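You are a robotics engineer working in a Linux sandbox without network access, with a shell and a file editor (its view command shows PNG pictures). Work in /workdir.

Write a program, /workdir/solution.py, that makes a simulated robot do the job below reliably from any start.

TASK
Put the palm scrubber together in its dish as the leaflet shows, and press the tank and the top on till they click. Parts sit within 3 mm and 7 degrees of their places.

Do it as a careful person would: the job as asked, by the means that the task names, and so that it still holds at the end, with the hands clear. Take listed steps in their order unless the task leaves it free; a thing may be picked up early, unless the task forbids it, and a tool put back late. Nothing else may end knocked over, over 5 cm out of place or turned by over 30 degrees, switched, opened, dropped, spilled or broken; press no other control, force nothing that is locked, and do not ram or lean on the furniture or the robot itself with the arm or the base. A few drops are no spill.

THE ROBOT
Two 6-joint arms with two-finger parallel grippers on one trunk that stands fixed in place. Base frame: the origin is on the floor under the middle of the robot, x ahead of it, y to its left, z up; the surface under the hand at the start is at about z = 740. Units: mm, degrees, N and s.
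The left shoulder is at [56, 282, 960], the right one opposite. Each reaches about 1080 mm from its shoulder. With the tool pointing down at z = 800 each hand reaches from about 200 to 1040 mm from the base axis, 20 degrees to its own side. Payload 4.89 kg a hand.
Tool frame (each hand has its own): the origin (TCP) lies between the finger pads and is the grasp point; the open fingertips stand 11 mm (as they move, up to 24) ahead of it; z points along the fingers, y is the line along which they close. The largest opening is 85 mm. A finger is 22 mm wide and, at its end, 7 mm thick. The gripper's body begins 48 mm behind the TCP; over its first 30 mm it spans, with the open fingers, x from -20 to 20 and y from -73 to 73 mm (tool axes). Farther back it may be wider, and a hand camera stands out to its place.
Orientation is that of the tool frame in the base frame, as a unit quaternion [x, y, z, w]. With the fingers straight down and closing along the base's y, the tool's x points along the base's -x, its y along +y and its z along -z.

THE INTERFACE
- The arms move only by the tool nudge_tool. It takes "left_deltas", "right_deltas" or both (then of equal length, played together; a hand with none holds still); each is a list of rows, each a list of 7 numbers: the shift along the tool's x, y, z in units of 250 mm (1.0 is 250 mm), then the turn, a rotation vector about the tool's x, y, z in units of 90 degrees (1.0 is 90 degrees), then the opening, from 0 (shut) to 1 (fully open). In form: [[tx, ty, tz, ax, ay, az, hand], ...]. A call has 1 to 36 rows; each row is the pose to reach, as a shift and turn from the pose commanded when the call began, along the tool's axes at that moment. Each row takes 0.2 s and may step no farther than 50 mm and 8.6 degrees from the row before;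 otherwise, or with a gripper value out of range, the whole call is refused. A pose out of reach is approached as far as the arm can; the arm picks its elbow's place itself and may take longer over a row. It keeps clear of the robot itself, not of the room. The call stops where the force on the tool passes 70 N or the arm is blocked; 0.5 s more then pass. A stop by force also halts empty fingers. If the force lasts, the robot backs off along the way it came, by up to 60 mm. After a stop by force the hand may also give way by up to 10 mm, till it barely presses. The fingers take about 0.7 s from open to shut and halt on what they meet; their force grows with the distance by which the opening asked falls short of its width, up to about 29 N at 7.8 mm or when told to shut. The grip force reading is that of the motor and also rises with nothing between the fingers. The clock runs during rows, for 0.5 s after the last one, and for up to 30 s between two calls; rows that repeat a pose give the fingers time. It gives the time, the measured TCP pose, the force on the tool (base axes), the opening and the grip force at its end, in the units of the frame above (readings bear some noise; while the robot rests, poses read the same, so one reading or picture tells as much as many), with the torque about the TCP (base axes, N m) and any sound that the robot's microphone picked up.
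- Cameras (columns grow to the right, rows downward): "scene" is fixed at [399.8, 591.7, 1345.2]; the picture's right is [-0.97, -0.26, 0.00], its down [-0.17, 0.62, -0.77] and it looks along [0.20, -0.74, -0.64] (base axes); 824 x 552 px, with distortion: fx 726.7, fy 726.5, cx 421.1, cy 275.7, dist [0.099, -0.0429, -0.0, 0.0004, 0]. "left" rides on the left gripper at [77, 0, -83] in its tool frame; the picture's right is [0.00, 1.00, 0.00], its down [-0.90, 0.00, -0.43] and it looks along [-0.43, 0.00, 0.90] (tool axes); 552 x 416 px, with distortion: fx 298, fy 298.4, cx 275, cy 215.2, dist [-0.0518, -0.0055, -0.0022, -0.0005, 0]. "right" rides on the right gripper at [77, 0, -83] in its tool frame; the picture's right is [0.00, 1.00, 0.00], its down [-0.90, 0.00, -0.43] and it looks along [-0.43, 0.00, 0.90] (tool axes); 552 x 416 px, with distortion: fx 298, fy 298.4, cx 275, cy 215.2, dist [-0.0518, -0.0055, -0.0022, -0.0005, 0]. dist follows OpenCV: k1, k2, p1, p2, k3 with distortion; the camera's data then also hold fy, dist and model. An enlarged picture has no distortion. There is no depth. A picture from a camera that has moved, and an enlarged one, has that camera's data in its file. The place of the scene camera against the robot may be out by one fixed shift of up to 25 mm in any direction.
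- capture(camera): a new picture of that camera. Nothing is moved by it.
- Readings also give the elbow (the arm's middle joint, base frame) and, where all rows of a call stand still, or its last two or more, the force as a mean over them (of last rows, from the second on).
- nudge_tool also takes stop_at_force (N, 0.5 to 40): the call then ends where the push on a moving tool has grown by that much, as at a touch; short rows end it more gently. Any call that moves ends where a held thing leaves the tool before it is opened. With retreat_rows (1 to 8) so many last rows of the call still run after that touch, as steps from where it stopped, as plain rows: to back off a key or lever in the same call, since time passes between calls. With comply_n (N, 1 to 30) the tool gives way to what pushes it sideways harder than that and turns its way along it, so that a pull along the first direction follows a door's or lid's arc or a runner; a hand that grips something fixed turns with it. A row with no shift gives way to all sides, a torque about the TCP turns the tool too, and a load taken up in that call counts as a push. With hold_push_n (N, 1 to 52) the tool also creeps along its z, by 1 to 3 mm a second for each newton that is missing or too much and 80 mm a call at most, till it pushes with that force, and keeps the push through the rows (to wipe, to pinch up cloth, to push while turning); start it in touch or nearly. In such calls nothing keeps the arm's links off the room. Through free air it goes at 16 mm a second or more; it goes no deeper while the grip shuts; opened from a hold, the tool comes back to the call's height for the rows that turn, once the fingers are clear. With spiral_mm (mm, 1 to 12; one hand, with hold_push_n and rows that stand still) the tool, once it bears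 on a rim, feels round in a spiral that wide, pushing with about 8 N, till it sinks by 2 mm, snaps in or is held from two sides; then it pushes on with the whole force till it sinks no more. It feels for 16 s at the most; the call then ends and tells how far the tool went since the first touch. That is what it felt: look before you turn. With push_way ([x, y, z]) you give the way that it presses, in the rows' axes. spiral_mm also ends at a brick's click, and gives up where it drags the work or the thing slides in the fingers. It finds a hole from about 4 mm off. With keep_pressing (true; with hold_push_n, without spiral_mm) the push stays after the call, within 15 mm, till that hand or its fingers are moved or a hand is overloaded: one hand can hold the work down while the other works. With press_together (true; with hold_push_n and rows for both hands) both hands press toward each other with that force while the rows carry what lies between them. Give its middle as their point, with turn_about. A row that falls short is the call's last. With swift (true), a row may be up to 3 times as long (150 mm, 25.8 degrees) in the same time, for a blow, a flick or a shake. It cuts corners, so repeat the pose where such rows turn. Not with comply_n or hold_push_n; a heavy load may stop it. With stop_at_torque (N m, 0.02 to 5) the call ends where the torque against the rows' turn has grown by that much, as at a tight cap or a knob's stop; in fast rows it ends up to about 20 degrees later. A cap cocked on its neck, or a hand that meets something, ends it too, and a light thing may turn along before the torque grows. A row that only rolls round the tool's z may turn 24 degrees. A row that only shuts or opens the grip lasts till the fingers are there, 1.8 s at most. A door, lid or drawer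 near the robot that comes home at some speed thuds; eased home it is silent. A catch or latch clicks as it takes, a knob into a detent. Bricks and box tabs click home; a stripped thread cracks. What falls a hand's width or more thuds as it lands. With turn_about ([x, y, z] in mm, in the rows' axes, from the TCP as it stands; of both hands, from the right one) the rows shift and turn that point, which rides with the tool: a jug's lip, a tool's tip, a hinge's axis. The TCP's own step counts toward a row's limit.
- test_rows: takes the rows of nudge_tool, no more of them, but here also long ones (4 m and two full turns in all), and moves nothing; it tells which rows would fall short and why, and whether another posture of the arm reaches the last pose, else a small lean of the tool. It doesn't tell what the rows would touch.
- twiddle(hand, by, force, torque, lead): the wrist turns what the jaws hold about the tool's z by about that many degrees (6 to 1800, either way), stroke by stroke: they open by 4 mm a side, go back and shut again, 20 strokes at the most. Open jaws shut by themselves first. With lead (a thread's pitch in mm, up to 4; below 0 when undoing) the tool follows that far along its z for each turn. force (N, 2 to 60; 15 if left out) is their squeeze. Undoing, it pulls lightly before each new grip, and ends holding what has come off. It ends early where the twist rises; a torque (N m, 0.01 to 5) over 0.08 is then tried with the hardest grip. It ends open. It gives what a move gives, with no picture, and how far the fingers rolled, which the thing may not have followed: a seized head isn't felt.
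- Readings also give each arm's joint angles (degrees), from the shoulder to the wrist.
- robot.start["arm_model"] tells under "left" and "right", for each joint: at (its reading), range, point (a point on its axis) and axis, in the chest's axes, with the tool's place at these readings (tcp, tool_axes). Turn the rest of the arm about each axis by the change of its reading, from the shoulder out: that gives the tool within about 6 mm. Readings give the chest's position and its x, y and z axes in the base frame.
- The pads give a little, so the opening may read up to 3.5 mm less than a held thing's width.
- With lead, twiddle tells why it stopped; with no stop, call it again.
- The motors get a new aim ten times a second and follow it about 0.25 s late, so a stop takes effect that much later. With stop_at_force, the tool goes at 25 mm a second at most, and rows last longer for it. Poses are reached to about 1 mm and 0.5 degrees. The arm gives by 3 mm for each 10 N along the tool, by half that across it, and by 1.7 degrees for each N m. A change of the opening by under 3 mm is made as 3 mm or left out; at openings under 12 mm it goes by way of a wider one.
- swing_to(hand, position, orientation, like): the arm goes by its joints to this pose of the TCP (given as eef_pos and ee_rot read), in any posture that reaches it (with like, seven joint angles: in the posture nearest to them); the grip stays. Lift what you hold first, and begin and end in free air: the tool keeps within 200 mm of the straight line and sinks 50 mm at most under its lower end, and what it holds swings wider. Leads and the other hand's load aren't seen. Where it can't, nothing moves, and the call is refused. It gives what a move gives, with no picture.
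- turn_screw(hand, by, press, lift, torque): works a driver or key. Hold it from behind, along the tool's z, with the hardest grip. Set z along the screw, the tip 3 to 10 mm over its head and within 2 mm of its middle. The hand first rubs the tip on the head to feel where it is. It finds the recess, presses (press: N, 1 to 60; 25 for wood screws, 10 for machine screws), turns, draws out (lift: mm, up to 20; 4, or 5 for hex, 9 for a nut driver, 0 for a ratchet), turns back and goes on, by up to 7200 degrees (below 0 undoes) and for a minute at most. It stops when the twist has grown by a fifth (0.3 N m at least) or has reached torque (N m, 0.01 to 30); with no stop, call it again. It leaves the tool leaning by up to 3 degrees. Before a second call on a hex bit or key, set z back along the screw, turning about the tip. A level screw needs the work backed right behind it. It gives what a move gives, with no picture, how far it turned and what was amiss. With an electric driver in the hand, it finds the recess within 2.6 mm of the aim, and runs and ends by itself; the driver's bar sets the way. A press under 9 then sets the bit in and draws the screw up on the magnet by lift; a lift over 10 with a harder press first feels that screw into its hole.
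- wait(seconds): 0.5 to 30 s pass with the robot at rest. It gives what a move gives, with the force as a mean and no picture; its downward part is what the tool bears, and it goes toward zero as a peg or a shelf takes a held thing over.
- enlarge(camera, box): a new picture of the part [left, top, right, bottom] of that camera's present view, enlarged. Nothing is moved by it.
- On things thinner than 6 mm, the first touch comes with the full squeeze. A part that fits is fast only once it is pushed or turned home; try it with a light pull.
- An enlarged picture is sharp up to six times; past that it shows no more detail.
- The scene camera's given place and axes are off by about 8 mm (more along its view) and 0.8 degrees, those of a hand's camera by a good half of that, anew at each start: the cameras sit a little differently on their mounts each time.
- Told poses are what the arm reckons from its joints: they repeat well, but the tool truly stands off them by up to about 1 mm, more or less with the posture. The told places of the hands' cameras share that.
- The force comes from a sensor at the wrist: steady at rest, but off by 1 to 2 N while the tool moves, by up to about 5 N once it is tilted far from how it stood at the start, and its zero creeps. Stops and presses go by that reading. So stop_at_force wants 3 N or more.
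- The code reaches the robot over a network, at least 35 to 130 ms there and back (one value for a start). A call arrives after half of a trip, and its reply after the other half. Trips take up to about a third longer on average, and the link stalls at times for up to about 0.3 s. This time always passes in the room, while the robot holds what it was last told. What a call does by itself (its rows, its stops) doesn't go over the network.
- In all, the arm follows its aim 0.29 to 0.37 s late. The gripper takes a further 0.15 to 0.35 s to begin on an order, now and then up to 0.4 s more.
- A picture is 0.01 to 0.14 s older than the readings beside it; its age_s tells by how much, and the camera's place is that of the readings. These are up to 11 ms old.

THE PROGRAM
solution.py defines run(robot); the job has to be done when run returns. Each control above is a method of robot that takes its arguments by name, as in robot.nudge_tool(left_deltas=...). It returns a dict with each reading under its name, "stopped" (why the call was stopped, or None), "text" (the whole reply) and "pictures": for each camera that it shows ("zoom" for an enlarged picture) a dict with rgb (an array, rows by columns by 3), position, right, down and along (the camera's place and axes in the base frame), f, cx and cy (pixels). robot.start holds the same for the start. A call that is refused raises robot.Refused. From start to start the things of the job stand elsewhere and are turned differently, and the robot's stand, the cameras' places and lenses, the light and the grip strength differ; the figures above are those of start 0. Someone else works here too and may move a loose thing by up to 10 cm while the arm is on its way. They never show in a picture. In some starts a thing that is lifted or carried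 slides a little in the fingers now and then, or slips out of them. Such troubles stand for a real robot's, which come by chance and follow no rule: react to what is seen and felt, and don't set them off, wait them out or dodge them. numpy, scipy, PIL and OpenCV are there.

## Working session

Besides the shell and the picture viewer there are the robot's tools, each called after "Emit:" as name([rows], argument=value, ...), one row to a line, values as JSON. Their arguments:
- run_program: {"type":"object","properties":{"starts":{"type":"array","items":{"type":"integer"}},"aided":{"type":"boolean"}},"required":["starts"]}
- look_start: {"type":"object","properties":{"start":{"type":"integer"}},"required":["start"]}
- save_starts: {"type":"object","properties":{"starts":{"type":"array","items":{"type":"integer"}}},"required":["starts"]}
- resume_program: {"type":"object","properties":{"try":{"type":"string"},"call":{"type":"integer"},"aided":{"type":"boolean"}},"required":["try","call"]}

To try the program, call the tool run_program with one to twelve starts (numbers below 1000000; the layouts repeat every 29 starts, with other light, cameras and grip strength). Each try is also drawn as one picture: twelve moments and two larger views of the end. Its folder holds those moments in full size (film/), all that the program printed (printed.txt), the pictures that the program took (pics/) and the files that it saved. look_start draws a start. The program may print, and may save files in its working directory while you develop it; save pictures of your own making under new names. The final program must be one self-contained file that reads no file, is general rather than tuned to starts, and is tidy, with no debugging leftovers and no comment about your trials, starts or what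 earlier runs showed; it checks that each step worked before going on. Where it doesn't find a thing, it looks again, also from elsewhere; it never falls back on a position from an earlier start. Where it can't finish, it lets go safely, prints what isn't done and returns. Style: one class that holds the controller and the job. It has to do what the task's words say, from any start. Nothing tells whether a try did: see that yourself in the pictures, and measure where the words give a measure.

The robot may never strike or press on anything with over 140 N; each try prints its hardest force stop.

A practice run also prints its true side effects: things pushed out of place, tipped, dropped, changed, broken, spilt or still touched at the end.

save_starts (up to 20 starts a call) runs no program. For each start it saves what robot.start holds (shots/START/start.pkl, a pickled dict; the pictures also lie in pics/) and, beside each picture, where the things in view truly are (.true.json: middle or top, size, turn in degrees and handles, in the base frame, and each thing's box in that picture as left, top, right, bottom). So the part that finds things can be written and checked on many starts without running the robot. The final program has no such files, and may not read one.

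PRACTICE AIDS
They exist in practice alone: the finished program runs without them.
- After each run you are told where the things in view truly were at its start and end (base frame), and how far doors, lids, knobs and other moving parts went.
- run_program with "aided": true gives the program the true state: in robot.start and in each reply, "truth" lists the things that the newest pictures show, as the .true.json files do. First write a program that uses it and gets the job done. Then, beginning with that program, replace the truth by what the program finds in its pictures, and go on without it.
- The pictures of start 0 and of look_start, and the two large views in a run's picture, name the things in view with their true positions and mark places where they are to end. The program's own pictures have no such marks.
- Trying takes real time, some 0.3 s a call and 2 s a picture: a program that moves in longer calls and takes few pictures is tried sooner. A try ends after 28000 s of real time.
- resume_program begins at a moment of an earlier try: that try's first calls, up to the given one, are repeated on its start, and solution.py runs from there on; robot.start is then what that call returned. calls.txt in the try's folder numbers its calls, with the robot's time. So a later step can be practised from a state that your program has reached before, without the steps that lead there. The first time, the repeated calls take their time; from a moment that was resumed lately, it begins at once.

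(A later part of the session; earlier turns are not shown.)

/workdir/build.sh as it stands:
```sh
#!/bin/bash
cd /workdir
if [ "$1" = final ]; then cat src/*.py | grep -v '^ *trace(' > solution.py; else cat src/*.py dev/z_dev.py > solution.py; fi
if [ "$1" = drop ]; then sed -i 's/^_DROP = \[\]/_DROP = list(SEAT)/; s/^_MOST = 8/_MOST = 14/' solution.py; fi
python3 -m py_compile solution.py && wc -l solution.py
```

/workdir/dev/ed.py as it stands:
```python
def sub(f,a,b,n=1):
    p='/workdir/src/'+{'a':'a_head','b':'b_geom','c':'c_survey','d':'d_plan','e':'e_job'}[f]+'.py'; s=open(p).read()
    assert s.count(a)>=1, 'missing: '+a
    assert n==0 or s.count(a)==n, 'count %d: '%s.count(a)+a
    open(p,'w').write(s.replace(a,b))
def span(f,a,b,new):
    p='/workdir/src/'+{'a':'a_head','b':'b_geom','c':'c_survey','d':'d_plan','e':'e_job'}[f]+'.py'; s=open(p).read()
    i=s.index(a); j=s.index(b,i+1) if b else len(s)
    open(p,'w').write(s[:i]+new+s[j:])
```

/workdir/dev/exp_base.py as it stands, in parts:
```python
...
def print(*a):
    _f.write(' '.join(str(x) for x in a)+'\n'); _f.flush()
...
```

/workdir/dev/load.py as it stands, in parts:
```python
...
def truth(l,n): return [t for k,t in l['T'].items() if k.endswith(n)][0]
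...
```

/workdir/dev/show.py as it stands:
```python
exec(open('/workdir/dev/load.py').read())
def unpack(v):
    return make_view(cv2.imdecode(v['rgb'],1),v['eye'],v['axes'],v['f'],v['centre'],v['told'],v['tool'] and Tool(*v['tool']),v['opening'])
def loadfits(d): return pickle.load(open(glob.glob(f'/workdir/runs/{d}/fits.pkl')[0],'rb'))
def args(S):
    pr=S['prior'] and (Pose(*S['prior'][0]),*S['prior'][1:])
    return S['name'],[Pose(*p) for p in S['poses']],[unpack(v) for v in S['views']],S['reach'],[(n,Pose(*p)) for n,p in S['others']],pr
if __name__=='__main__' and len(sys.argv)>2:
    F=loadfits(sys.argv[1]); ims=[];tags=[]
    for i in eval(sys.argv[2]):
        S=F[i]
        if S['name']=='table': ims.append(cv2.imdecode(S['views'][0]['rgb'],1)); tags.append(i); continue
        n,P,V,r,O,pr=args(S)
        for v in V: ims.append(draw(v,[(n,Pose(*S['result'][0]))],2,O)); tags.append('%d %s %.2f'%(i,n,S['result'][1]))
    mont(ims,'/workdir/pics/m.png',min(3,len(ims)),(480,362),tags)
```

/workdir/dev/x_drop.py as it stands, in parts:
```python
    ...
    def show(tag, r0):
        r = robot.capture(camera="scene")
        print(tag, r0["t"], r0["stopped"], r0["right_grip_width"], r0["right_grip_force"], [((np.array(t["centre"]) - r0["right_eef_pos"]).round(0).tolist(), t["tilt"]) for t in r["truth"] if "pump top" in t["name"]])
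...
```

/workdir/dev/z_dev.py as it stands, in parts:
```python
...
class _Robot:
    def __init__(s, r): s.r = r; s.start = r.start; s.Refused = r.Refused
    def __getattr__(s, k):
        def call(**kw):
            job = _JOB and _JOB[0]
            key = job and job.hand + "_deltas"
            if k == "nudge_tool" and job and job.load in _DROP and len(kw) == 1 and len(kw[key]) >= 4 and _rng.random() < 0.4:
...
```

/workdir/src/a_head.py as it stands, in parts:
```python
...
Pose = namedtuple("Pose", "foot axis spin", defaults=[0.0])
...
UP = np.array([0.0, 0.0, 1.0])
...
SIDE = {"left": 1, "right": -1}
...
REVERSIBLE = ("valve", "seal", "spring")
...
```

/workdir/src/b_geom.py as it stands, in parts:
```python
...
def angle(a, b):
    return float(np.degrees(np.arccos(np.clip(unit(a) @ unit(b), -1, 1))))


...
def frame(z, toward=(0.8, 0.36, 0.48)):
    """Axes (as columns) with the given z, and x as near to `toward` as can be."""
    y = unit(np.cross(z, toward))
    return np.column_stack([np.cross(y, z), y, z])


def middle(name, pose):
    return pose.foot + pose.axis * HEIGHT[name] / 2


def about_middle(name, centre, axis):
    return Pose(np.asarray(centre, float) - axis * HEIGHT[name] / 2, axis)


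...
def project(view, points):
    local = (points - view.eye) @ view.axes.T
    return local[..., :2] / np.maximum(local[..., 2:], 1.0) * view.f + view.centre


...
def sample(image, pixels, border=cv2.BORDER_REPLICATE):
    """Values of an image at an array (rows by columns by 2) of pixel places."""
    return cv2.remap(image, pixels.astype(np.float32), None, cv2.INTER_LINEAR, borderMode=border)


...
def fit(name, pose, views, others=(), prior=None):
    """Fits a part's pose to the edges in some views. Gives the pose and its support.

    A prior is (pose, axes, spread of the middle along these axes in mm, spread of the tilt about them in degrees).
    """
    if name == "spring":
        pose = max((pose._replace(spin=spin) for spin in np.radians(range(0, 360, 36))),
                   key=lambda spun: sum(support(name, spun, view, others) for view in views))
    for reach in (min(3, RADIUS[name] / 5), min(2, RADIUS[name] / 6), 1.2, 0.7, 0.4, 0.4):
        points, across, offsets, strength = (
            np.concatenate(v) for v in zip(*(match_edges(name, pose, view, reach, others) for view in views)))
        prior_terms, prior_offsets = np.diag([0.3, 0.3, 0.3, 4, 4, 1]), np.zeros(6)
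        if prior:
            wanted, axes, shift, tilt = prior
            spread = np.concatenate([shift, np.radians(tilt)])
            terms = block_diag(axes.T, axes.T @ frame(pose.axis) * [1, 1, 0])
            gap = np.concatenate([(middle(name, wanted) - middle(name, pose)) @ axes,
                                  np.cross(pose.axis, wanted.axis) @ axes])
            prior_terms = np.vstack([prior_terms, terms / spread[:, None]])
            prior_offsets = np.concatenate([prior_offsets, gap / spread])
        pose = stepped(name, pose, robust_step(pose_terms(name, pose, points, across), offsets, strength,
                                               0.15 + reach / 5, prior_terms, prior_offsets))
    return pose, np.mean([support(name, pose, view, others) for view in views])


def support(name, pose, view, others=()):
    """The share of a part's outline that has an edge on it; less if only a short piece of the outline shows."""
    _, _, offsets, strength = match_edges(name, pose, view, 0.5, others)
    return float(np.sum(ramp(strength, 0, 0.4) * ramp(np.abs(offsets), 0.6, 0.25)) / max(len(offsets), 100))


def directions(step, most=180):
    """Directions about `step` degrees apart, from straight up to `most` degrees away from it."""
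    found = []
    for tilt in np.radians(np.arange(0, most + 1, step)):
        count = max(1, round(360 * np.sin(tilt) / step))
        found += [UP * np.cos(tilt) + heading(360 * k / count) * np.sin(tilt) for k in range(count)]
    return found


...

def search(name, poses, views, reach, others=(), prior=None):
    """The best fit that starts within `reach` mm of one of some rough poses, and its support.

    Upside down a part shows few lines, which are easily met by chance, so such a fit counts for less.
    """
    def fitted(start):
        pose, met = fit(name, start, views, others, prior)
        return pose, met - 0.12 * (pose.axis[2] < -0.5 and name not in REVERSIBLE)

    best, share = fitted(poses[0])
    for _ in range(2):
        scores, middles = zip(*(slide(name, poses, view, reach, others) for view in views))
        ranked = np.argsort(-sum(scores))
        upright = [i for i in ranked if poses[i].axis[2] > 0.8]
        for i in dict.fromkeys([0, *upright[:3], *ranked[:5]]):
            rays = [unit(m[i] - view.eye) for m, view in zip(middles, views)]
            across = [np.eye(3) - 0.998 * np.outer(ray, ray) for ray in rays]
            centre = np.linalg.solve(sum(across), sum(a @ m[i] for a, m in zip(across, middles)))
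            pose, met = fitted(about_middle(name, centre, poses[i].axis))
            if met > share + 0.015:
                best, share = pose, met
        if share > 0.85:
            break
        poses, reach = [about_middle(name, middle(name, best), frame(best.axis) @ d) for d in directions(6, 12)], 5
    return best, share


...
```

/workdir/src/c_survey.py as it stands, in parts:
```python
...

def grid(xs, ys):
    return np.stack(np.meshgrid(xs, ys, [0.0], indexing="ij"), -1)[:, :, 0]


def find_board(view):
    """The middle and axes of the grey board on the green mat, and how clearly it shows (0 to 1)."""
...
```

```bash
cd /workdir && ls runs | tail -30; ls dev; cat dev/t17.py; cat dev/t15.py
```

```text
022_start46
022_start47
023_start36
023_start40
023_start41
023_start49
023_start50
023_start51
023_start52
023_start54
024_start50
025_start50
026_start50
027_start50
028_start36
029_start36
030_start55
031_start100
031_start101
031_start106
031_start111
031_start114
031_start115
032_start100
033_start101
033_start102
033_start103
033_start111
033_start114
033_start115
bias.py
cals.pkl
ed.py
exp_base.py
exp_collect.py
exp_t.py
load.py
mont.py
multi.py
poses.pkl
redo.py
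show.py
t1.py
t10.py
t11.py
t12.py
t13.py
t14.py
t15.py
t16.py
t17.py
t2.py
t3.py
t4.py
t5.py
t6.py
t7.py
t8.py
t9.py
tabs.py
x_drop.py
z_dev.py
import sys; A=sys.argv[1:]; sys.argv=['x']
__name__='x'; exec(open('/workdir/dev/show.py').read())
def trace(*a): print('  ',*a)
ims=[];tags=[]
for a in A:
    r,i=a.split(':'); S=loadfits(r)[int(i)]; v=unpack(S['views'][0]); t=Table(*S['result']); L=likeness(v,t)
    print([x['centre'] for k,x in S['T'].items() if k.endswith('head')])
    C=list(candidates(v,t,L['head'],'head',{}))
    p=find_part(v,'head',C)
    for place,sc in C[:3]:
        c=crop(v,place,65); g=[about_middle('head',place,ax) for ax in stances('head')]
        p,s=search('head',g,[c],16,(),(g[0],np.eye(3),[50,50,1],[1e3]*3)); ims.append(draw(c,[('head',p)],2,())); tags.append('%.2f %.0f'%(s,angle(p.axis,UP)))
mont(ims,'/workdir/pics/m.png',3,(400,400),tags)
import sys; A=sys.argv[1:]; sys.argv=['x']
__name__='x'; exec(open('/workdir/dev/show.py').read()); __name__='__main__'
from multiprocessing import Pool
cv2.setNumThreads(1)
LOG=[]
def trace(*a): LOG.append(a)
def one(r):
    F=[S for S in loadfits(r) if S['name']=='table']; S=F[min(int(A[1]),len(F)-1)]
    v=unpack(S['views'][0]); t=find_table(v); L=likeness(v,t); found={}; out='%s %s '%(r[-7:],np.round([t.near,t.right,t.left,t.leaflet[0]]))
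    for n in L:
        LOG.clear(); p=find_part(v,t,L[n],n,found,None); c=truth(S,n)['centre']
        if p: found[n]=p
        good=[l for l in LOG if np.linalg.norm(l[2]-c)<RADIUS[n]+8]; bad=[l for l in LOG if np.linalg.norm(l[2]-c)>=RADIUS[n]+8]
        out+='| %s %s %d/%d %d/%d '%(n[:3],'%.0f'%np.linalg.norm(middle(n,p)-c) if p else 'NONE',*[100*max([l[k] for l in g]+[0]) for g in (good,bad) for k in (3,4)])
    return out
with Pool(2) as P:
    for o in P.map(one,[f.split('/')[-2] for f in sorted(glob.glob('/workdir/runs/%s/fits.pkl'%A[0]))]): print(o)
```

```bash
cd /workdir && sed -i 's/p=find_part(v,t,L\[n\],n,found,None)/p=find_part(v,n,candidates(v,t,L[n],n,found))/' dev/t15.py && ls runs | tr '\n' ' ' && time python3 dev/t15.py '0[23][23]_*' 1 | cut -c1-260
```

```text
002_start1 004_start5 005_start16 005_start25 006_start10 007_start26 008_start10 009_start10 010_start18 011_start16 011_start2 012_start2 013_start12 013_start15 013_start20 013_start23 013_start6 014_start3 015_start3 016_start3 017_start0 017_start15 017_start16 017_start6 018_start30 018_start31 018_start33 018_start34 018_start36 018_start37 018_start38 018_start39 019_start36 019_start40 019_start41 019_start42 019_start43 019_start46 019_start47 019_start48 020_start46 021_start43 022_start46 022_start47 023_start36 023_start40 023_start41 023_start49 023_start50 023_start51 023_start52 023_start54 024_start50 025_start50 026_start50 027_start50 028_start36 029_start36 030_start55 031_start100 031_start101 031_start106 031_start111 031_start114 031_start115 032_start100 033_start101 033_start102 033_start103 033_start111 033_start114 033_start115 start46 [441. -96. 340. 810.] | dis 4 66/94 0/0 | top 5 95/90 0/0 | sea 9 52/99 0/0 | hea 4 87/81 79/46 | tan 5 87/68 46/45 | val 3 87/85 0/0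 | spr 5 52/48 17/28 
start47 [ 444. -203.  237.  804.] | dis 2 88/90 0/0 | top 2 97/92 0/0 | sea 3 51/100 0/0 | hea 1 89/91 24/29 | tan 1 91/78 51/34 | val 2 86/98 0/0 | spr 5 55/72 30/30 
start36 [ 494. -303.  141.  863.] | dis 6 83/88 0/0 | top 3 98/91 0/0 | sea 3 50/99 0/0 | hea 10 88/58 71/46 | tan 4 94/65 20/31 | val 2 88/99 0/0 | spr 4 36/90 15/33 
start40 [ 396. -241.  191.  753.] | dis 9 85/92 7/72 | top 8 94/70 0/0 | sea 5 47/96 0/0 | hea 7 81/83 67/40 | tan 10 92/87 14/33 | val 5 87/84 0/0 | spr 7 46/96 25/33 
start41 [ 491. -149.  291.  857.] | dis 5 90/90 27/26 | top 3 97/92 0/0 | sea 8 52/86 0/0 | hea 6 86/75 28/51 | tan 4 29/79 43/28 | val 2 87/100 0/0 | spr 4 43/73 23/30 
start49 [ 397. -304.  136.  737.] | dis 3 82/93 4/14 | top 4 97/91 0/0 | sea 3 47/98 0/0 | hea 3 91/85 76/48 | tan 4 76/79 44/33 | val 6 87/79 0/0 | spr 6 35/68 16/33 
start50 [ 539. -206.  240.  919.] | dis 8 71/95 0/0 | top 10 97/58 0/0 | sea 4 49/97 0/0 | hea 295 88/60 77/65 | tan NONE 0/0 89/38 | val 3 78/93 0/0 | spr 7 38/81 46/34 
start51 [ 545. -307.  129.  913.] | dis 8 86/91 16/9 | top 6 97/87 0/0 | sea 8 47/97 0/0 | hea 9 89/87 75/49 | tan 8 79/76 36/43 | val 7 80/90 0/0 | spr 9 43/66 18/27 
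start52 [ 496. -258.  188.  872.] | dis 7 91/90 0/0 | top 5 97/89 0/0 | sea 9 47/77 0/0 | hea 6 69/76 12/15 | tan 7 62/79 14/19 | val 6 88/98 0/0 | spr 6 35/78 14/33 
start54 [ 392. -302.  144.  751.] | dis 6 83/94 5/72 | top 3 95/70 0/0 | sea 4 47/98 0/0 | hea 12 89/57 84/46 | tan 4 84/82 42/29 | val 6 84/89 0/0 | spr 5 43/67 23/27 
tart100 [ 400. -251.  193.  771.] | dis 6 84/91 0/0 | top 4 97/90 0/0 | sea 4 50/95 0/0 | hea 6 88/67 79/50 | tan 4 79/83 42/21 | val 4 88/97 0/0 | spr 1 49/75 19/30 
tart101 [ 494. -147.  291.  850.] | dis 3 58/94 0/0 | top 5 97/88 0/0 | sea 4 49/98 0/0 | hea 3 88/92 75/50 | tan 4 78/76 69/28 | val 4 80/92 0/0 | spr 3 43/73 18/30 
tart102 [ 442. -147.  295.  825.] | dis 5 52/94 0/0 | top 5 94/92 0/0 | sea 14 52/61 0/0 | hea 12 85/58 70/47 | tan 6 94/76 43/24 | val 3 87/93 0/0 | spr 5 64/54 22/29 
tart103 [ 447. -202.  234.  831.] | dis 5 62/93 0/0 | top 5 96/88 0/0 | sea 5 51/99 0/0 | hea 5 87/91 41/28 | tan 4 91/77 65/27 | val 4 87/97 0/0 | spr 5 38/81 22/30 
tart111 [ 549. -301.  135.  934.] | dis 6 76/89 4/5 | top 8 95/92 0/0 | sea 7 48/99 17/65 | hea 6 90/83 78/49 | tan 7 78/70 39/29 | val 6 87/98 0/0 | spr 7 44/65 17/25 
tart114 [ 490. -255.  183.  830.] | dis 6 86/87 16/3 | top 5 97/91 0/0 | sea 6 48/100 0/0 | hea 6 74/89 70/50 | tan 5 71/80 30/28 | val 5 88/100 0/0 | spr 5 42/82 22/36 
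tart115 [401. -95. 343. 752.] | dis 9 66/86 0/0 | top 14 97/55 0/0 | sea 10 49/99 0/0 | hea 9 91/84 85/45 | tan 8 87/69 51/39 | val 11 86/99 0/0 | spr 9 40/76 14/31 
real	3m10.011s
user	6m1.619s
sys	0m5.591s
```

```bash
cd /workdir && ./ev 033_start111 | tail -12; ./ev 033_start102 | tail -12; grep -n "INJECT" runs/033_start111/out.txt runs/033_start102/out.txt; sed -n '1,5p;118,135p' runs/033_start111/calls.txt | cut -c1-200; ls runs/033_start111 | head
```

```text
 102 s60 state head 200.36 -6.00 0.00
 102 s60 grasp head mount left 67.50 roll -1.67 [ 0. 0. -1.] (22.55 30.57)
 117 s66 INJECTED DROP head 1 4 [691.7, -110.8, 821.3]
 117 s66 SETBACK head it slipped out of the fingers
 123 s66 > ['stopped in row 3 (left hand): the held thing left the tool; the commanded pose is now the measured one']
 214 s160 SETBACK head it is not to be seen
 298 s251 SETBACK head it is not to be seen
 381 s342 SETBACK head it is not to be seen
 459 s432 SETBACK head it is not to be seen
 84 s51 state head 232.01 -11.29 16.63
 84 s51 grasp head mount left 67.50 roll -4.41 [-0.29 0. -0.96] (24.50 16.53)
 95 s53 INJECTED DROP head 2 4 [735.1, 139.7, 857.0]
 95 s53 SETBACK head it slipped out of the fingers
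 185 s142 SETBACK head it is not to be seen
 277 s236 SETBACK head it is not to be seen
 372 s332 SETBACK head it is not to be seen
 464 s429 SETBACK head it is not to be seen
runs/033_start111/out.txt:57:  117 c74 s66 INJECTED DROP head 1 4 [691.7, -110.8, 821.3]
runs/033_start102/out.txt:51:   95 c55 s53 INJECTED DROP head 2 4 [735.1, 139.7, 857.0]
1 2.9 s nudge_tool
2 4.8 s nudge_tool
3 8.2 s nudge_tool
4 8.2 s enlarge
5 8.3 s enlarge
118 214.5 s enlarge
119 218.0 s nudge_tool
120 219.1 s nudge_tool
121 219.2 s enlarge
122 220.7 s nudge_tool
123 220.7 s enlarge
124 224.7 s nudge_tool
125 224.7 s enlarge
126 224.8 s enlarge
127 224.9 s enlarge
128 224.9 s enlarge
129 225.0 s enlarge
130 225.1 s enlarge
131 244.4 s nudge_tool
132 244.4 s enlarge
133 244.5 s enlarge
134 244.5 s enlarge
135 244.6 s enlarge
calls.txt
film
film.png
fits.pkl
out.txt
pics
printed.txt
solution.py
```

```bash
cd /workdir && ./build.sh && sed -n '72,80p' runs/033_start111/calls.txt; sed -n '53,60p' runs/033_start102/calls.txt
```

```text
1505 solution.py
72 117.1 s nudge_tool
73 117.1 s enlarge
74 117.5 s enlarge
75 119.6 s nudge_tool
76 121.7 s nudge_tool
77 122.7 s nudge_tool
78 124.4 s nudge_tool
79 124.4 s enlarge
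80 126.0 s nudge_tool
53 90.3 s enlarge
54 92.4 s nudge_tool
55 94.7 s nudge_tool
56 96.1 s nudge_tool
57 97.8 s nudge_tool
58 99.3 s nudge_tool
59 100.5 s nudge_tool
60 100.6 s enlarge
```

Emit:
resume_program(try="033_start111", call=78, aided=true)

```text
start 111: the program ran to its end; ended at 124 s after 0 calls; force stops 0; side effects: none; picture: runs/034_start111/film.png
truly, at the start (base frame, mm): scrubber dish middle [691.0, -110.0, 764.0], turned 25.0 degrees; bristle head middle [794.0, 61.0, 773.0], turned -130.0 degrees; soap valve middle [809.0, -107.0, 764.0], turned -30.0 degrees; tank seal middle [700.0, 90.0, 756.0], turned -147.0 degrees; pump spring middle [779.0, -256.0, 763.0], turned 45.0 degrees; soap tank middle [845.0, -42.0, 779.0], turned 119.0 degrees; pump top middle [641.0, -212.0, 764.0], turned 148.0 degrees; striped glass cloth middle [647.0, 255.0, 750.0], its own corners [[751.0, 356.0, 745.0], [590.0, 382.0, 741.0], [554.0, 141.0, 741.0], [742.0, 142.0, 743.0]], 55% lying open; tray divider middle [725.0, -317.0, 766.0], turned 0.0 degrees; small grey board middle [761.0, -79.0, 747.0], turned -95.0 degrees; checked tea towel middle [857.0, 252.0, 754.0], its own corners [[904.0, 288.0, 748.0], [801.0, 364.0, 726.0], [754.0, 135.0, 748.0], [967.0, 158.0, 741.0]], 37% lying open; cloth tray middle [755.0, -480.0, 760.0], turned -90.0 degrees
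truly, at the end (base frame, mm): scrubber dish middle [691.0, -110.0, 764.0], turned 25.0 degrees; bristle head middle [791.0, -171.0, 773.0], turned -62.0 degrees; soap valve middle [809.0, -107.0, 764.0], turned -30.0 degrees; tank seal middle [700.0, 90.0, 756.0], turned -147.0 degrees; pump spring middle [779.0, -256.0, 763.0], turned 45.0 degrees; soap tank middle [845.0, -42.0, 779.0], turned 119.0 degrees; pump top middle [641.0, -212.0, 764.0], turned 148.0 degrees; small grey board middle [761.0, -79.0, 747.0], turned -95.0 degrees; scrubber leaflet middle [1028.0, -86.0, 874.0], turned -89.0 degrees; checked tea towel middle [857.0, 252.0, 754.0], its own corners [[904.0, 288.0, 748.0], [801.0, 364.0, 726.0], [754.0, 135.0, 748.0], [967.0, 158.0, 741.0]], 37% lying open; tray divider middle [725.0, -317.0, 766.0], turned 0.0 degrees; striped glass cloth middle [647.0, 255.0, 750.0], its own corners [[751.0, 356.0, 745.0], [590.0, 382.0, 741.0], [554.0, 141.0, 741.0], [742.0, 142.0, 743.0]], 55% lying open; cloth tray middle [755.0, -480.0, 760.0], turned -90.0 degrees; plum jam jar middle [625.0, -805.0, 766.0], turned -90.0 degrees; shortbread box middle [755.0, -710.0, 756.0], turned 3.0 degrees
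Traceback (most recent call last):
  File "solution.py", line 1503, in run
    try: _JOB.append(ScrubberJob(_Robot(robot))); _JOB[0].run()
                     ~~~~~~~~~~~^^^^^^^^^^^^^^^
  File "solution.py", line 831, in __init__
    eye, axes = picture_view(robot.start["pictures"][self.hand]).told
                             ~~~~~~~~~~~~~~~~~~~~~~~^^^^^^^^^^^
KeyError: 'left'
```

```bash
cd /workdir && python3 - <<'E'
p='dev/z_dev.py'; s=open(p).read()
s=s.replace("""    def __init__(s, r): s.r = r; s.start = r.start; s.Refused = r.Refused
""","""    def __init__(s, r):
        s.r = r; s.start = r.start; s.Refused = r.Refused
        if any(h not in r.start["pictures"] for h in SIDE):
            s.start = dict(r.wait(seconds=0.5), pictures={h: r.capture(camera=h)["pictures"][h] for h in SIDE})
""")
open(p,'w').write(s)
E
./build.sh
```

```text
1508 solution.py
```

Emit:
resume_program(try="033_start111", call=78, aided=true)

```text
start 111: the program ran to its end; ended at 628 s after 260 calls; force stops 0; side effects: none; picture: runs/035_start111/film.png
truly, at the start (base frame, mm): scrubber dish middle [691.0, -110.0, 764.0], turned 25.0 degrees; bristle head middle [794.0, 61.0, 773.0], turned -130.0 degrees; soap valve middle [809.0, -107.0, 764.0], turned -30.0 degrees; tank seal middle [700.0, 90.0, 756.0], turned -147.0 degrees; pump spring middle [779.0, -256.0, 763.0], turned 45.0 degrees; soap tank middle [845.0, -42.0, 779.0], turned 119.0 degrees; pump top middle [641.0, -212.0, 764.0], turned 148.0 degrees; striped glass cloth middle [647.0, 255.0, 750.0], its own corners [[751.0, 356.0, 745.0], [590.0, 382.0, 741.0], [554.0, 141.0, 741.0], [742.0, 142.0, 743.0]], 55% lying open; tray divider middle [725.0, -317.0, 766.0],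 turned 0.0 degrees; small grey board middle [761.0, -79.0, 747.0], turned -95.0 degrees; checked tea towel middle [857.0, 252.0, 754.0], its own corners [[904.0, 288.0, 748.0], [801.0, 364.0, 726.0], [754.0, 135.0, 748.0], [967.0, 158.0, 741.0]], 37% lying open; cloth tray middle [755.0, -480.0, 760.0], turned -90.0 degrees
truly, at the end (base frame, mm): scrubber dish middle [691.0, -110.0, 764.0], turned 25.0 degrees; bristle head middle [791.0, -171.0, 773.0], turned -62.0 degrees; soap valve middle [809.0, -107.0, 764.0], turned -30.0 degrees; tank seal middle [700.0, 90.0, 756.0], turned -147.0 degrees; pump spring middle [779.0, -256.0, 763.0], turned 45.0 degrees; soap tank middle [845.0, -42.0, 779.0], turned 119.0 degrees; pump top middle [641.0, -212.0, 764.0], turned 148.0 degrees; lemon curd jar middle [635.0, -710.0, 766.0], turned -90.0 degrees; striped glass cloth middle [647.0, 255.0, 750.0], its own corners [[751.0, 356.0, 745.0], [590.0, 382.0, 741.0], [554.0, 141.0, 741.0], [742.0, 142.0, 743.0]], 55% lying open; cloth tray middle [755.0, -480.0, 760.0], turned -90.0 degrees; tray divider middle [725.0, -317.0, 766.0], turned 0.0 degrees; plum jam jar middle [625.0, -805.0, 766.0], turned -90.0 degrees
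Not done (head: it is not to be seen). Still to be mounted: head, valve, seal, tank, spring, top
```

```bash
cd /workdir && grep -E "head|SETB" runs/035_start111/out.txt | cut -c1-150 | head -40
```

```text
  140 c17 s7 find head [ 800.86 -177.04  773.  ] 0.92 0.57 0
  140 c17 s8 find head [859.22 -44.67 773.  ] 0.78 0.50 0
  140 c17 s9 find head [ 555.36 -311.33  761.  ] 0.37 0.32 0
  140 c17 s10 find head [543.66  63.77 761.  ] 0.23 0.34 0
  140 c17 s11 find head [543.17 -25.49 761.  ] 0.22 0.32 0
  177 c40 s37 find head [ 797.8  -174.35  773.  ] 0.92 0.48 0
  177 c40 s38 find head [855.52 -40.63 773.  ] 0.81 0.45 0
  177 c40 s39 find head [538.55  64.72 761.  ] 0.24 0.30 0
  177 c40 s40 find head [538.55  94.87 761.  ] 0.24 0.29 0
  177 c40 s41 find head [538.55 -27.22 761.  ] 0.23 0.29 0
  202 c48 s55 inspect head 0.43 ERR [1.1 0.2 0. ] tilt 180.0/180 at [791.0, -171.0, 773.0]
  206 c55 s72 find head [ 797.99 -174.77  773.  ] 0.92 0.51 0
  206 c55 s73 find head [ 535.81 -308.    761.  ] 0.44 0.23 0
  206 c55 s74 find head [535.81  90.5  761.  ] 0.30 0.29 0
  206 c55 s75 find head [535.81 -25.69 761.  ] 0.29 0.29 0
  206 c55 s76 find head [ 890.3  -305.03  761.  ] 0.22 0.32 0
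  229 c59 s77 inspect head 0.50 ERR [1.2 0.  0. ] tilt 180.0/180 at [791.0, -171.0, 773.0]
  233 c66 s95 find head [ 799.69 -178.48  773.  ] 0.89 0.51 0
  233 c66 s96 find head [658.49 148.1  761.  ] 0.25 0.33 0
  233 c66 s97 find head [ 537.99 -109.71  761.  ] 0.22 0.46 0
  233 c66 s98 find head [ 537.99 -205.02  761.  ] 0.22 0.46 0
  233 c66 s99 find head [ 537.99 -145.76  761.  ] 0.22 0.42 0
  254 c70 s100 inspect head 0.50 ERR [ 1.2 -0.3  0. ] tilt 180.0/180 at [791.0, -171.0, 773.0]
  259 c77 s117 find head [ 799.4  -170.94  773.  ] 0.91 0.53 0
  259 c77 s118 find head [658.82 140.72 761.  ] 0.25 0.35 0
  259 c77 s119 find head [537.96  40.58 761.  ] 0.24 0.40 0
  259 c77 s120 find head [537.96  -0.36 761.  ] 0.22 0.47 0
  259 c77 s121 find head [537.96 -71.4  761.  ] 0.22 0.38 0
  279 c81 s122 inspect head 0.50 ERR [ 1.2 -0.   0. ] tilt 180.0/180 at [791.0, -171.0, 773.0]
  283 c88 s137 find head [ 795.55 -174.39  773.  ] 0.92 0.55 0
  283 c88 s138 find head [663.41 144.66 761.  ] 0.25 0.26 0
  283 c88 s139 find head [805.74 132.8  761.  ] 0.10 0.27 0
  283 c88 s140 find head [ 606.57 -295.68  761.  ] 0.05 0.37 0
  301 c92 s141 inspect head 0.51 ERR [ 1.2 -0.   0. ] tilt 180.0/180 at [791.0, -171.0, 773.0]
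  306 c96 s144 inspect head 0.42 ERR [-101.7   60.2    1.2] tilt 1.9/180 at [791.0, -171.0, 773.0]
  306 c96 s144 SETBACK head it is not to be seen
  313 c101 s147 inspect head 0.42 ERR [-102.5   60.4   -0.1] tilt 17.0/180 at [791.0, -171.0, 773.0]
  317 c108 s164 find head [ 798.35 -174.86  773.  ] 0.91 0.51 0
  317 c108 s165 find head [ 536.71 -308.87  761.  ] 0.44 0.20 0
  317 c108 s166 find head [536.71  63.66 761.  ] 0.29 0.30 0
```

```bash
cd /workdir && cat dev/multi.py dev/show.py dev/redo.py; python3 dev/multi.py 035_start111:55,77,144
```

```text
import sys; A=sys.argv[1:]; sys.argv=['x']
__name__='x'; exec(open('/workdir/dev/show.py').read())
ims=[];tags=[]
for a in A:
    r,idx=a.split(':'); F=loadfits(r)
    for i in eval('['+idx+']'):
        S=F[i]; n,P,V,_,O,pr=args(S)
        for v in V: ims.append(draw(v,[(n,Pose(*S['result'][0]))],2,O)); tags.append('%s %d %s %.2f'%(r[-2:],i,n,S['result'][1]))
mont(ims,'/workdir/pics/m.png',min(3,len(ims)),(480,362),tags)
exec(open('/workdir/dev/load.py').read())
def unpack(v):
    return make_view(cv2.imdecode(v['rgb'],1),v['eye'],v['axes'],v['f'],v['centre'],v['told'],v['tool'] and Tool(*v['tool']),v['opening'])
def loadfits(d): return pickle.load(open(glob.glob(f'/workdir/runs/{d}/fits.pkl')[0],'rb'))
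def args(S):
    pr=S['prior'] and (Pose(*S['prior'][0]),*S['prior'][1:])
    return S['name'],[Pose(*p) for p in S['poses']],[unpack(v) for v in S['views']],S['reach'],[(n,Pose(*p)) for n,p in S['others']],pr
if __name__=='__main__' and len(sys.argv)>2:
    F=loadfits(sys.argv[1]); ims=[];tags=[]
    for i in eval(sys.argv[2]):
        S=F[i]
        if S['name']=='table': ims.append(cv2.imdecode(S['views'][0]['rgb'],1)); tags.append(i); continue
        n,P,V,r,O,pr=args(S)
        for v in V: ims.append(draw(v,[(n,Pose(*S['result'][0]))],2,O)); tags.append('%d %s %.2f'%(i,n,S['result'][1]))
    mont(ims,'/workdir/pics/m.png',min(3,len(ims)),(480,362),tags)
__name__='x'; exec(open('/workdir/dev/show.py').read())
F=loadfits(sys.argv[1])
for i in eval(sys.argv[2]):
    S=F[i]
    if S['name']=='table': continue
    a=args(S); n=a[0]; p,s=search(*a) if a[3] else fit(n,a[1][0],a[2],a[4],a[5]); o=Pose(*S['result'][0])
    print(i,n,'was %.2f'%S['result'][1],middle(n,o),round(angle(o.axis,UP),1),'now %.2f'%s,middle(n,p),round(angle(p.axis,UP),1))
```

View /workdir/pics/m.png

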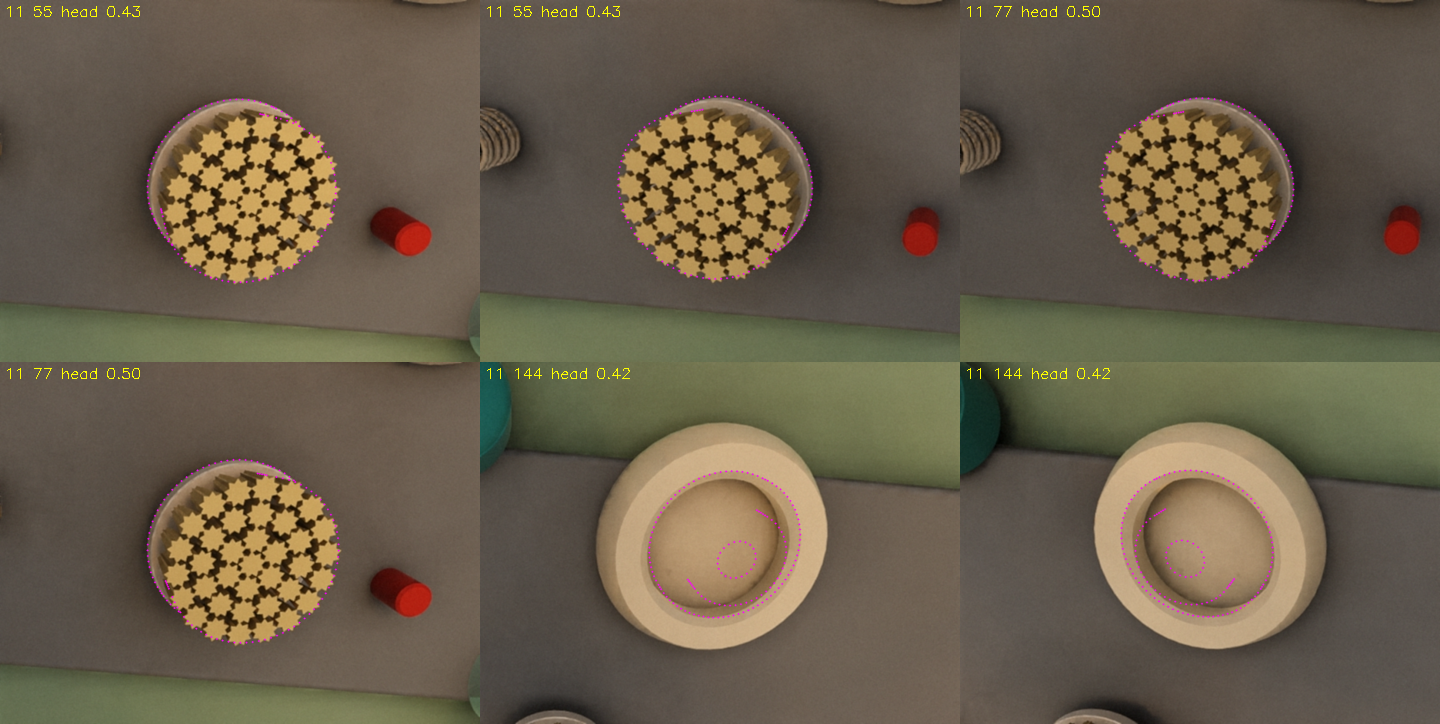

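```bash
cd /workdir && cp -r src /tmp/src_v4 && python3 - <<'E'
exec(open('dev/ed.py').read())
sub('b','''def search(name, poses, views, reach, others=(), prior=None):
    """The best fit that starts within `reach` mm of one of some rough poses, and its support.

    Upside down a part shows few lines, which are easily met by chance, so such a fit counts for less.
    """
    def fitted(start):
        pose, met = fit(name, start, views, others, prior)
        return pose, met - 0.12 * (pose.axis[2] < -0.5 and name not in REVERSIBLE)
''','''def tufted(pose, view):
    """Whether a part's underside looks rough all over, as the tips of bristles do."""
    span = np.arange(-15.5, 16)
    light = np.log(sample(view.rgb, project(view, pose.foot + grid(span, span) @ frame(pose.axis).T))[..., 1] + 8)
    return light.reshape(4, 8, 4, 8).std((1, 3)).min() > 0.09


def search(name, poses, views, reach, others=(), prior=None):
    """The best fit that starts within `reach` mm of one of some rough poses, and its support.

    Upside down a part shows few lines, which are easily met by chance, so such a fit counts for less,
    unless the bristles bear it out.
    """
    def fitted(start):
        pose, met = fit(name, start, views, others, prior)
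        if pose.axis[2] < -0.5 and name not in REVERSIBLE:
            met += 0.25 if name == "head" and tufted(pose, views[0]) else -0.12
        return pose, met
''')
sub('c','''def grid(xs, ys):
    return np.stack(np.meshgrid(xs, ys, [0.0], indexing="ij"), -1)[:, :, 0]


''','')
sub('b','''def middle(name, pose):''','''def grid(xs, ys):
    return np.stack(np.meshgrid(xs, ys, [0.0], indexing="ij"), -1)[:, :, 0]


def middle(name, pose):''')
E
./build.sh; cat dev/load.py; cat > dev/t18.py <<'E'
import sys; A=sys.argv[1:]; sys.argv=['x']
__name__='x'; exec(open('/workdir/dev/show.py').read())
def rough(pose, view):
    span = np.arange(-15.5, 16)
    light = np.log(sample(view.rgb, project(view, pose.foot + grid(span, span) @ frame(pose.axis).T))[..., 1] + 8)
    return light.reshape(4, 8, 4, 8).std((1, 3)).min()
for r in A:
    good=[];bad=[]
    for i,S in enumerate(loadfits(r)):
        if S['name']!='head': continue
        p=Pose(*S['result'][0])
        if p.axis[2]>-0.3: continue
        e=np.linalg.norm(middle('head',p)-truth(S,'head')['centre'])
        (good if e<15 and truth(S,'head')['tilt']>100 else bad).append('%d:%.2f/%.0f'%(i,rough(p,unpack(S['views'][0])),angle(p.axis,UP)))
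    print(r,'good',*good[:14]); print('  bad',*sorted(bad,key=lambda s:-float(s.split(':')[1].split('/')[0]))[:6])
E
python3 dev/t18.py 035_start111 033_start102 023_start36 023_start50 033_start115 032_start100
```

```text
1518 solution.py
import glob,pickle,sys,time
sys.path.insert(0,'/workdir/dev')
from mont import mont
for _f in sorted(glob.glob('/workdir/src/*.py')): exec(compile(open(_f).read(),_f,'exec'))
np.set_printoptions(precision=2,suppress=True,linewidth=160)
def mkview(l,cal=np.zeros(6)):
    h=l['cam']
    if h=='scene': return picture_view(l['pic'])
    return picture_view(l['pic'],cal,(np.array(l['read'][h+'_eef_pos']),Rotation.from_quat(l['read'][h+'_ee_rot']).as_matrix()),l['read'][h+'_grip_width'])
def truth(l,n): return [t for k,t in l['T'].items() if k.endswith(n)][0]
def draw(v,items,k=1,others=()):
    im=cv2.resize(np.clip(v.rgb,0,255).astype(np.uint8),None,fx=k,fy=k,interpolation=cv2.INTER_CUBIC)
    for n,p in items:
        for q in visible_outline(n,p,v,RADIUS[n]/14,others)[1]: cv2.circle(im,tuple(np.round(((q+.5)*k-.5)*16).astype(int)),14*k,(255,0,255),-1,cv2.LINE_AA,4)
    return im
from scipy.optimize import least_squares
RUNS=['009_start10','011_start16','011_start2','013_start6','013_start15','013_start23','013_start20','013_start12']
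def trueaxes(l,n):
    t=truth(l,n); b=truth(l,'board')
    if t['tilt']<3: return [UP]
    if t['tilt']<45:
        d=heading(b['yaw']+90); d=d*np.sign((np.array(t['centre'])-b['centre'])@d)
        return [UP*np.cos(np.radians(t['tilt']))+d*np.sin(np.radians(t['tilt']))]
    return [heading(t['yaw']+90),heading(t['yaw']-90)]
import json
def shot(s):
    T={}
    for f in glob.glob(f'/workdir/shots/{s}/pics/*.true.json'):
        J=json.load(open(f)); J=J if isinstance(J,list) else J['things']
        T.update({t['name']:t for t in J})
    return pickle.load(open(f'/workdir/shots/{s}/start.pkl','rb')),dict(T=T)
def trace(*a): print(*a)
035_start111 good 7:0.24/175 37:0.28/179 55:0.37/178 72:0.27/179 77:0.43/179 95:0.24/178 100:0.42/178 117:0.22/178 122:0.41/178 137:0.28/179 141:0.39/178 164:0.28/180 169:0.41/179 187:0.23/177
  bad 8:0.02/112 138:0.02/115 414:0.02/120 73:0.01/116 165:0.01/116 349:0.01/116
033_start102 good
  bad 8:0.02/116 36:0.02/115 70:0.02/116 228:0.02/116 256:0.02/116 352:0.02/116
023_start36 good
  bad 8:0.02/113
023_start50 good
  bad 8:0.03/117 32:0.02/108 34:0.02/114 33:0.01/116
033_start115 good
  bad
032_start100 good
  bad
```

Emit:
resume_program(try="033_start111", call=78, aided=true)

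```text
start 111: the program ran to its end; ended at 316 s after 106 calls; force stops 0; side effects: none; picture: runs/036_start111/film.png
truly, at the start (base frame, mm): scrubber dish middle [691.0, -110.0, 764.0], turned 25.0 degrees; bristle head middle [794.0, 61.0, 773.0], turned -130.0 degrees; soap valve middle [809.0, -107.0, 764.0], turned -30.0 degrees; tank seal middle [700.0, 90.0, 756.0], turned -147.0 degrees; pump spring middle [779.0, -256.0, 763.0], turned 45.0 degrees; soap tank middle [845.0, -42.0, 779.0], turned 119.0 degrees; pump top middle [641.0, -212.0, 764.0], turned 148.0 degrees; striped glass cloth middle [647.0, 255.0, 750.0], its own corners [[751.0, 356.0, 745.0], [590.0, 382.0, 741.0], [554.0, 141.0, 741.0], [742.0, 142.0, 743.0]], 55% lying open; tray divider middle [725.0, -317.0, 766.0], turned 0.0 degrees; small grey board middle [761.0, -79.0, 747.0], turned -95.0 degrees; checked tea towel middle [857.0, 252.0, 754.0], its own corners [[904.0, 288.0, 748.0], [801.0, 364.0, 726.0], [754.0, 135.0, 748.0], [967.0, 158.0, 741.0]], 37% lying open; cloth tray middle [755.0, -480.0, 760.0], turned -90.0 degrees
truly, at the end (base frame, mm): scrubber dish middle [691.0, -110.0, 764.0], turned 25.0 degrees; bristle head middle [714.0, -221.0, 773.0], turned -63.0 degrees; soap valve middle [809.0, -107.0, 764.0], turned -30.0 degrees; tank seal middle [700.0, 90.0, 756.0], turned -147.0 degrees; pump spring middle [779.0, -256.0, 763.0], turned 45.0 degrees; soap tank middle [845.0, -42.0, 779.0], turned 119.0 degrees; pump top middle [641.0, -212.0, 764.0], turned 148.0 degrees; lemon curd jar middle [635.0, -710.0, 766.0], turned -90.0 degrees; striped glass cloth middle [647.0, 255.0, 750.0], its own corners [[751.0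, 356.0, 745.0], [590.0, 382.0, 741.0], [554.0, 141.0, 741.0], [742.0, 142.0, 743.0]], 55% lying open; cloth tray middle [755.0, -480.0, 760.0], turned -90.0 degrees; tray divider middle [725.0, -317.0, 766.0], turned 0.0 degrees; plum jam jar middle [625.0, -805.0, 766.0], turned -90.0 degrees; shortbread box middle [755.0, -710.0, 756.0], turned 3.0 degrees
Not done (head: it has moved). Still to be mounted: head, valve, seal, tank, spring, top
```

Emit:
resume_program(try="033_start102", call=59, aided=true)

```text
start 102: the program ran to its end; ended at 223 s after 92 calls; force stops 0; side effects: none; picture: runs/037_start102/film.png
truly, at the start (base frame, mm): scrubber dish middle [642.0, 25.0, 764.0], turned -170.0 degrees; bristle head middle [763.0, 224.0, 768.0], turned 43.0 degrees; soap valve middle [556.0, -121.0, 764.0], turned -115.0 degrees; tank seal middle [549.0, 216.0, 756.0], turned -1.0 degrees; pump spring middle [521.0, 84.0, 751.0], turned -89.0 degrees; soap tank middle [758.0, 64.0, 774.0], turned 31.0 degrees; pump top middle [535.0, 26.0, 764.0], turned -165.0 degrees; striped glass cloth middle [547.0, 405.0, 750.0], its own corners [[651.0, 506.0, 745.0], [490.0, 532.0, 741.0], [454.0, 291.0, 741.0], [641.0, 292.0, 743.0]], 55% lying open; cloth tray middle [655.0, -330.0, 760.0], turned -90.0 degrees; small grey board middle [645.0, 70.0, 747.0], turned -90.0 degrees; tray divider middle [625.0, -167.0, 766.0], turned 0.0 degrees; checked tea towel middle [757.0, 402.0, 754.0], its own corners [[804.0, 438.0, 748.0], [701.0, 514.0, 726.0], [654.0, 285.0, 748.0], [867.0, 308.0, 741.0]], 37% lying open; shortbread box middle [655.0, -560.0, 756.0], turned 3.0 degrees; lemon curd jar middle [535.0, -560.0, 766.0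], turned -90.0 degrees; fudge box middle [640.0, -650.0, 755.0], turned -4.0 degrees
truly, at the end (base frame, mm): scrubber dish middle [642.0, 25.0, 764.0], turned -170.0 degrees; bristle head middle [794.0, 147.0, 767.0], turned 146.0 degrees; soap valve middle [556.0, -121.0, 764.0], turned -115.0 degrees; tank seal middle [549.0, 216.0, 756.0], turned -1.0 degrees; pump spring middle [521.0, 84.0, 751.0], turned -89.0 degrees; soap tank middle [758.0, 64.0, 774.0], turned 31.0 degrees; pump top middle [535.0, 26.0, 764.0], turned -165.0 degrees; lemon curd jar middle [535.0, -560.0, 766.0], turned -90.0 degrees; striped glass cloth middle [547.0, 405.0, 750.0], its own corners [[651.0, 506.0, 745.0], [490.0, 532.0, 741.0], [454.0, 291.0, 741.0], [641.0, 292.0, 743.0]], 55% lying open; plum jam jar middle [525.0, -655.0, 766.0], turned -90.0 degrees; shortbread box middle [655.0, -560.0, 756.0], turned 3.0 degrees; fudge box middle [640.0, -650.0, 755.0], turned -4.0 degrees; cloth tray middle [655.0, -330.0, 760.0], turned -90.0 degrees; brown carton left bottom flap middle [550.0, -805.0, 748.0], turned to 0.0 degrees (shut 90.0, open 0.0); checked tea towel middle [757.0, 402.0, 754.0], its own corners [[804.0, 438.0, 748.0], [701.0, 514.0, 726.0], [654.0, 285.0, 748.0], [867.0, 308.0, 741.0]], 37% lying open; brown carton front bottom flap middle [546.0, -830.0, 742.0], turned to 0.0 degrees (shut 90.0, open 0.0)
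truly, parts that move: brown carton left bottom flap turns from 90 (shut) to 0 (open) degrees: 0 at the start, 0 to 0 on the way, 0 at the end; brown carton front bottom flap turns from 90 (shut) to 0 (open) degrees: 0 at the start, 0 to 0 on the way, 0 at the end
Not done (head: it has moved). Still to be mounted: head, valve, seal, tank, spring, top
```

```bash
cd /workdir && grep -vE "find|table|calib" runs/036_start111/out.txt | cut -c1-230 | head -40; echo;  grep -vE "find|table|calib" runs/037_start102/out.txt | cut -c1-230 | head -20
```

```text
  206 c44 s54 inspect dish 0.94 ERR [ 1.  -0.5  0.6] tilt 0.0/0 at [691.0, -110.0, 764.0]
  209 c48 s55 inspect head 0.86 ERR [ 0.7 -0.   0. ] tilt 180.0/180 at [791.0, -171.0, 773.0]
  209 c48 s55 state head 116.66 -6.38 180.00 set()
  209 c48 s55 grasp head lay right ([15.56  0.   -0.99] [-0.71  0.    0.71] 0.00) 67.50 roll 47.57 [-0.35  0.61 -0.71] (8.51 26.16)
  216 c51 s56 still there head 0.01 [-0.02  0.    0.  ]
  216 c51 s56 SETBACK head it has moved
  223 c56 s57 inspect head 0.23 ERR [100.7  45.4   2.7] tilt 114.8/180 at [714.0, -221.0, 773.0]
  269 c74 s101 inspect head 0.82 ERR [ 1.2 -0.4  0. ] tilt 180.0/180 at [714.0, -221.0, 773.0]
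  269 c74 s101 state head 113.22 -6.38 180.00 set()
  269 c74 s101 grasp head lay right ([15.56  0.   -0.99] [-0.71  0.    0.71] 0.00) 67.50 roll 20.79 [-0.61  0.35 -0.71] (8.51 13.28)
  276 c77 s102 still there head 0.55 [ 0.82 -0.27  0.15]
  279 c79 s103 still there head 0.41 [ 0.94 -0.23 -0.02]
  279 c79 s103 SETBACK head it has moved
  285 c85 s104 inspect head 0.82 ERR [ 1.3 -0.5  0. ] tilt 180.0/180 at [714.0, -221.0, 773.0]
  285 c85 s104 state head 113.36 -6.38 180.00 set()
  285 c85 s104 grasp head lay right ([15.56  0.   -0.99] [-0.71  0.    0.71] 0.00) 67.50 roll 20.78 [-0.61  0.35 -0.71] (8.51 13.21)
  292 c88 s105 still there head 0.55 [ 0.63 -0.19  0.1 ]
  295 c90 s106 still there head 0.41 [ 0.71 -0.24  0.02]
  295 c90 s106 SETBACK head it has moved
  302 c96 s107 inspect head 0.85 ERR [ 1.1 -0.5  0. ] tilt 180.0/180 at [714.0, -221.0, 773.0]
  302 c96 s107 state head 113.34 -6.38 180.00 set()
  302 c96 s107 grasp head lay right ([15.56  0.   -0.99] [-0.71  0.    0.71] 0.00) 67.50 roll 20.78 [-0.61  0.35 -0.71] (8.51 13.21)
  308 c99 s108 still there head 0.53 [ 0.74 -0.23  0.14]
  311 c101 s109 still there head 0.42 [ 0.66 -0.36 -0.07]
  311 c101 s109 SETBACK head it has moved

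  168 c45 s50 inspect dish 0.93 ERR [0.3 1.2 0.3] tilt 0.0/0 at [642.0, 25.0, 764.0]
  172 c49 s51 inspect head 0.90 ERR [ 0.2  1.3 -0.3] tilt 126.7/127 at [794.0, 147.0, 767.0]
  172 c49 s51 state head 194.85 -12.41 126.66 set()
  172 c49 s51 grasp head lay left ([15.56  0.   -0.99] [-0.71  0.    0.71] 0.00) 67.50 roll -18.80 [ 0.16 -0.17 -0.97] (12.44 20.44)
  177 c52 s52 still there head 0.59 [0.25 0.65 0.45]
  179 c54 s53 still there head 0.31 [ 0.25  0.33 -0.19]
  179 c54 s53 SETBACK head it has moved
  185 c60 s54 inspect head 0.90 ERR [ 0.3  1.2 -0.4] tilt 126.5/127 at [794.0, 147.0, 767.0]
  185 c60 s54 state head 194.82 -12.51 126.52 set()
  185 c60 s54 grasp head lay left ([15.56  0.   -0.99] [-0.71  0.    0.71] 0.00) 67.50 roll -18.94 [ 0.16 -0.17 -0.97] (12.35 20.29)
  189 c63 s55 still there head 0.56 [0.31 0.47 0.12]
  192 c65 s56 still there head 0.33 [ 0.18  0.61 -0.28]
  192 c65 s56 SETBACK head it has moved
  197 c71 s57 inspect head 0.91 ERR [ 0.   1.3 -0.1] tilt 126.4/127 at [794.0, 147.0, 767.0]
  197 c71 s57 state head 194.73 -12.20 126.44 set()
  197 c71 s57 grasp head lay left ([15.56  0.   -0.99] [-0.71  0.    0.71] 0.00) 67.50 roll -18.89 [ 0.17 -0.17 -0.97] (12.62 20.70)
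  200 c74 s58 still there head 0.57 [0.3  0.48 0.19]
  203 c76 s59 still there head 0.32 [ 0.44  0.28 -0.03]
  203 c76 s59 SETBACK head it has moved
  209 c82 s60 inspect head 0.92 ERR [0.3 1.5 0.2] tilt 126.6/127 at [794.0, 147.0, 767.0]
```

```bash
cd /workdir && python3 - <<'E'
exec(open('dev/ed.py').read())
sub('b','''def tufted(pose, view):
    """Whether a part's underside looks rough all over, as the tips of bristles do."""
    span = np.arange(-15.5, 16)
    light = np.log(sample(view.rgb, project(view, pose.foot + grid(span, span) @ frame(pose.axis).T))[..., 1] + 8)
    return light.reshape(4, 8, 4, 8).std((1, 3)).min() > 0.09


def search(name, poses, views, reach, others=(), prior=None):
    """The best fit that starts within `reach` mm of one of some rough poses, and its support.

    Upside down a part shows few lines, which are easily met by chance, so such a fit counts for less,
    unless the bristles bear it out.
    """
    def fitted(start):
        pose, met = fit(name, start, views, others, prior)
        if pose.axis[2] < -0.5 and name not in REVERSIBLE:
            met += 0.25 if name == "head" and tufted(pose, views[0]) else -0.12
        return pose, met

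    best, share = fitted(poses[0])
''','''def search(name, poses, views, reach, others=(), prior=None):
    """The best fit that starts within `reach` mm of one of some rough poses, and its support."""
    best, share = fit(name, poses[0], views, others, prior)
''')
sub('b','''pose, met = fitted(about_middle(name, centre, poses[i].axis))''','''pose, met = fit(name, about_middle(name, centre, poses[i].axis), views, others, prior)''')
sub('b','''    A prior is (pose, axes, spread of the middle along these axes in mm, spread of the tilt about them in degrees).
''','''    A prior is (pose, axes, spread of the middle along these axes in mm, spread of the tilt about them in degrees).
    Upside down a part shows few lines, which are easily met by chance; that counts for less unless bristles show.
''')
sub('b','''    return pose, np.mean([support(name, pose, view, others) for view in views])
''','''    share = np.mean([support(name, pose, view, others) for view in views])
    if pose.axis[2] < -0.5 and name not in REVERSIBLE:
        share += 0.25 if name == "head" and tufted(pose, views[0]) else -0.12
    return pose, share
''')
sub('b','''def directions(step, most=180):''','''def tufted(pose, view):
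    """Whether a part's underside looks rough all over, as the tips of bristles do."""
    span = np.arange(-15.5, 16)
    light = np.log(sample(view.rgb, project(view, pose.foot + grid(span, span) @ frame(pose.axis).T))[..., 1] + 8)
    return light.reshape(4, 8, 4, 8).std((1, 3)).min() > 0.09


def directions(step, most=180):''')
E
./build.sh
```

```text
1512 solution.py
```

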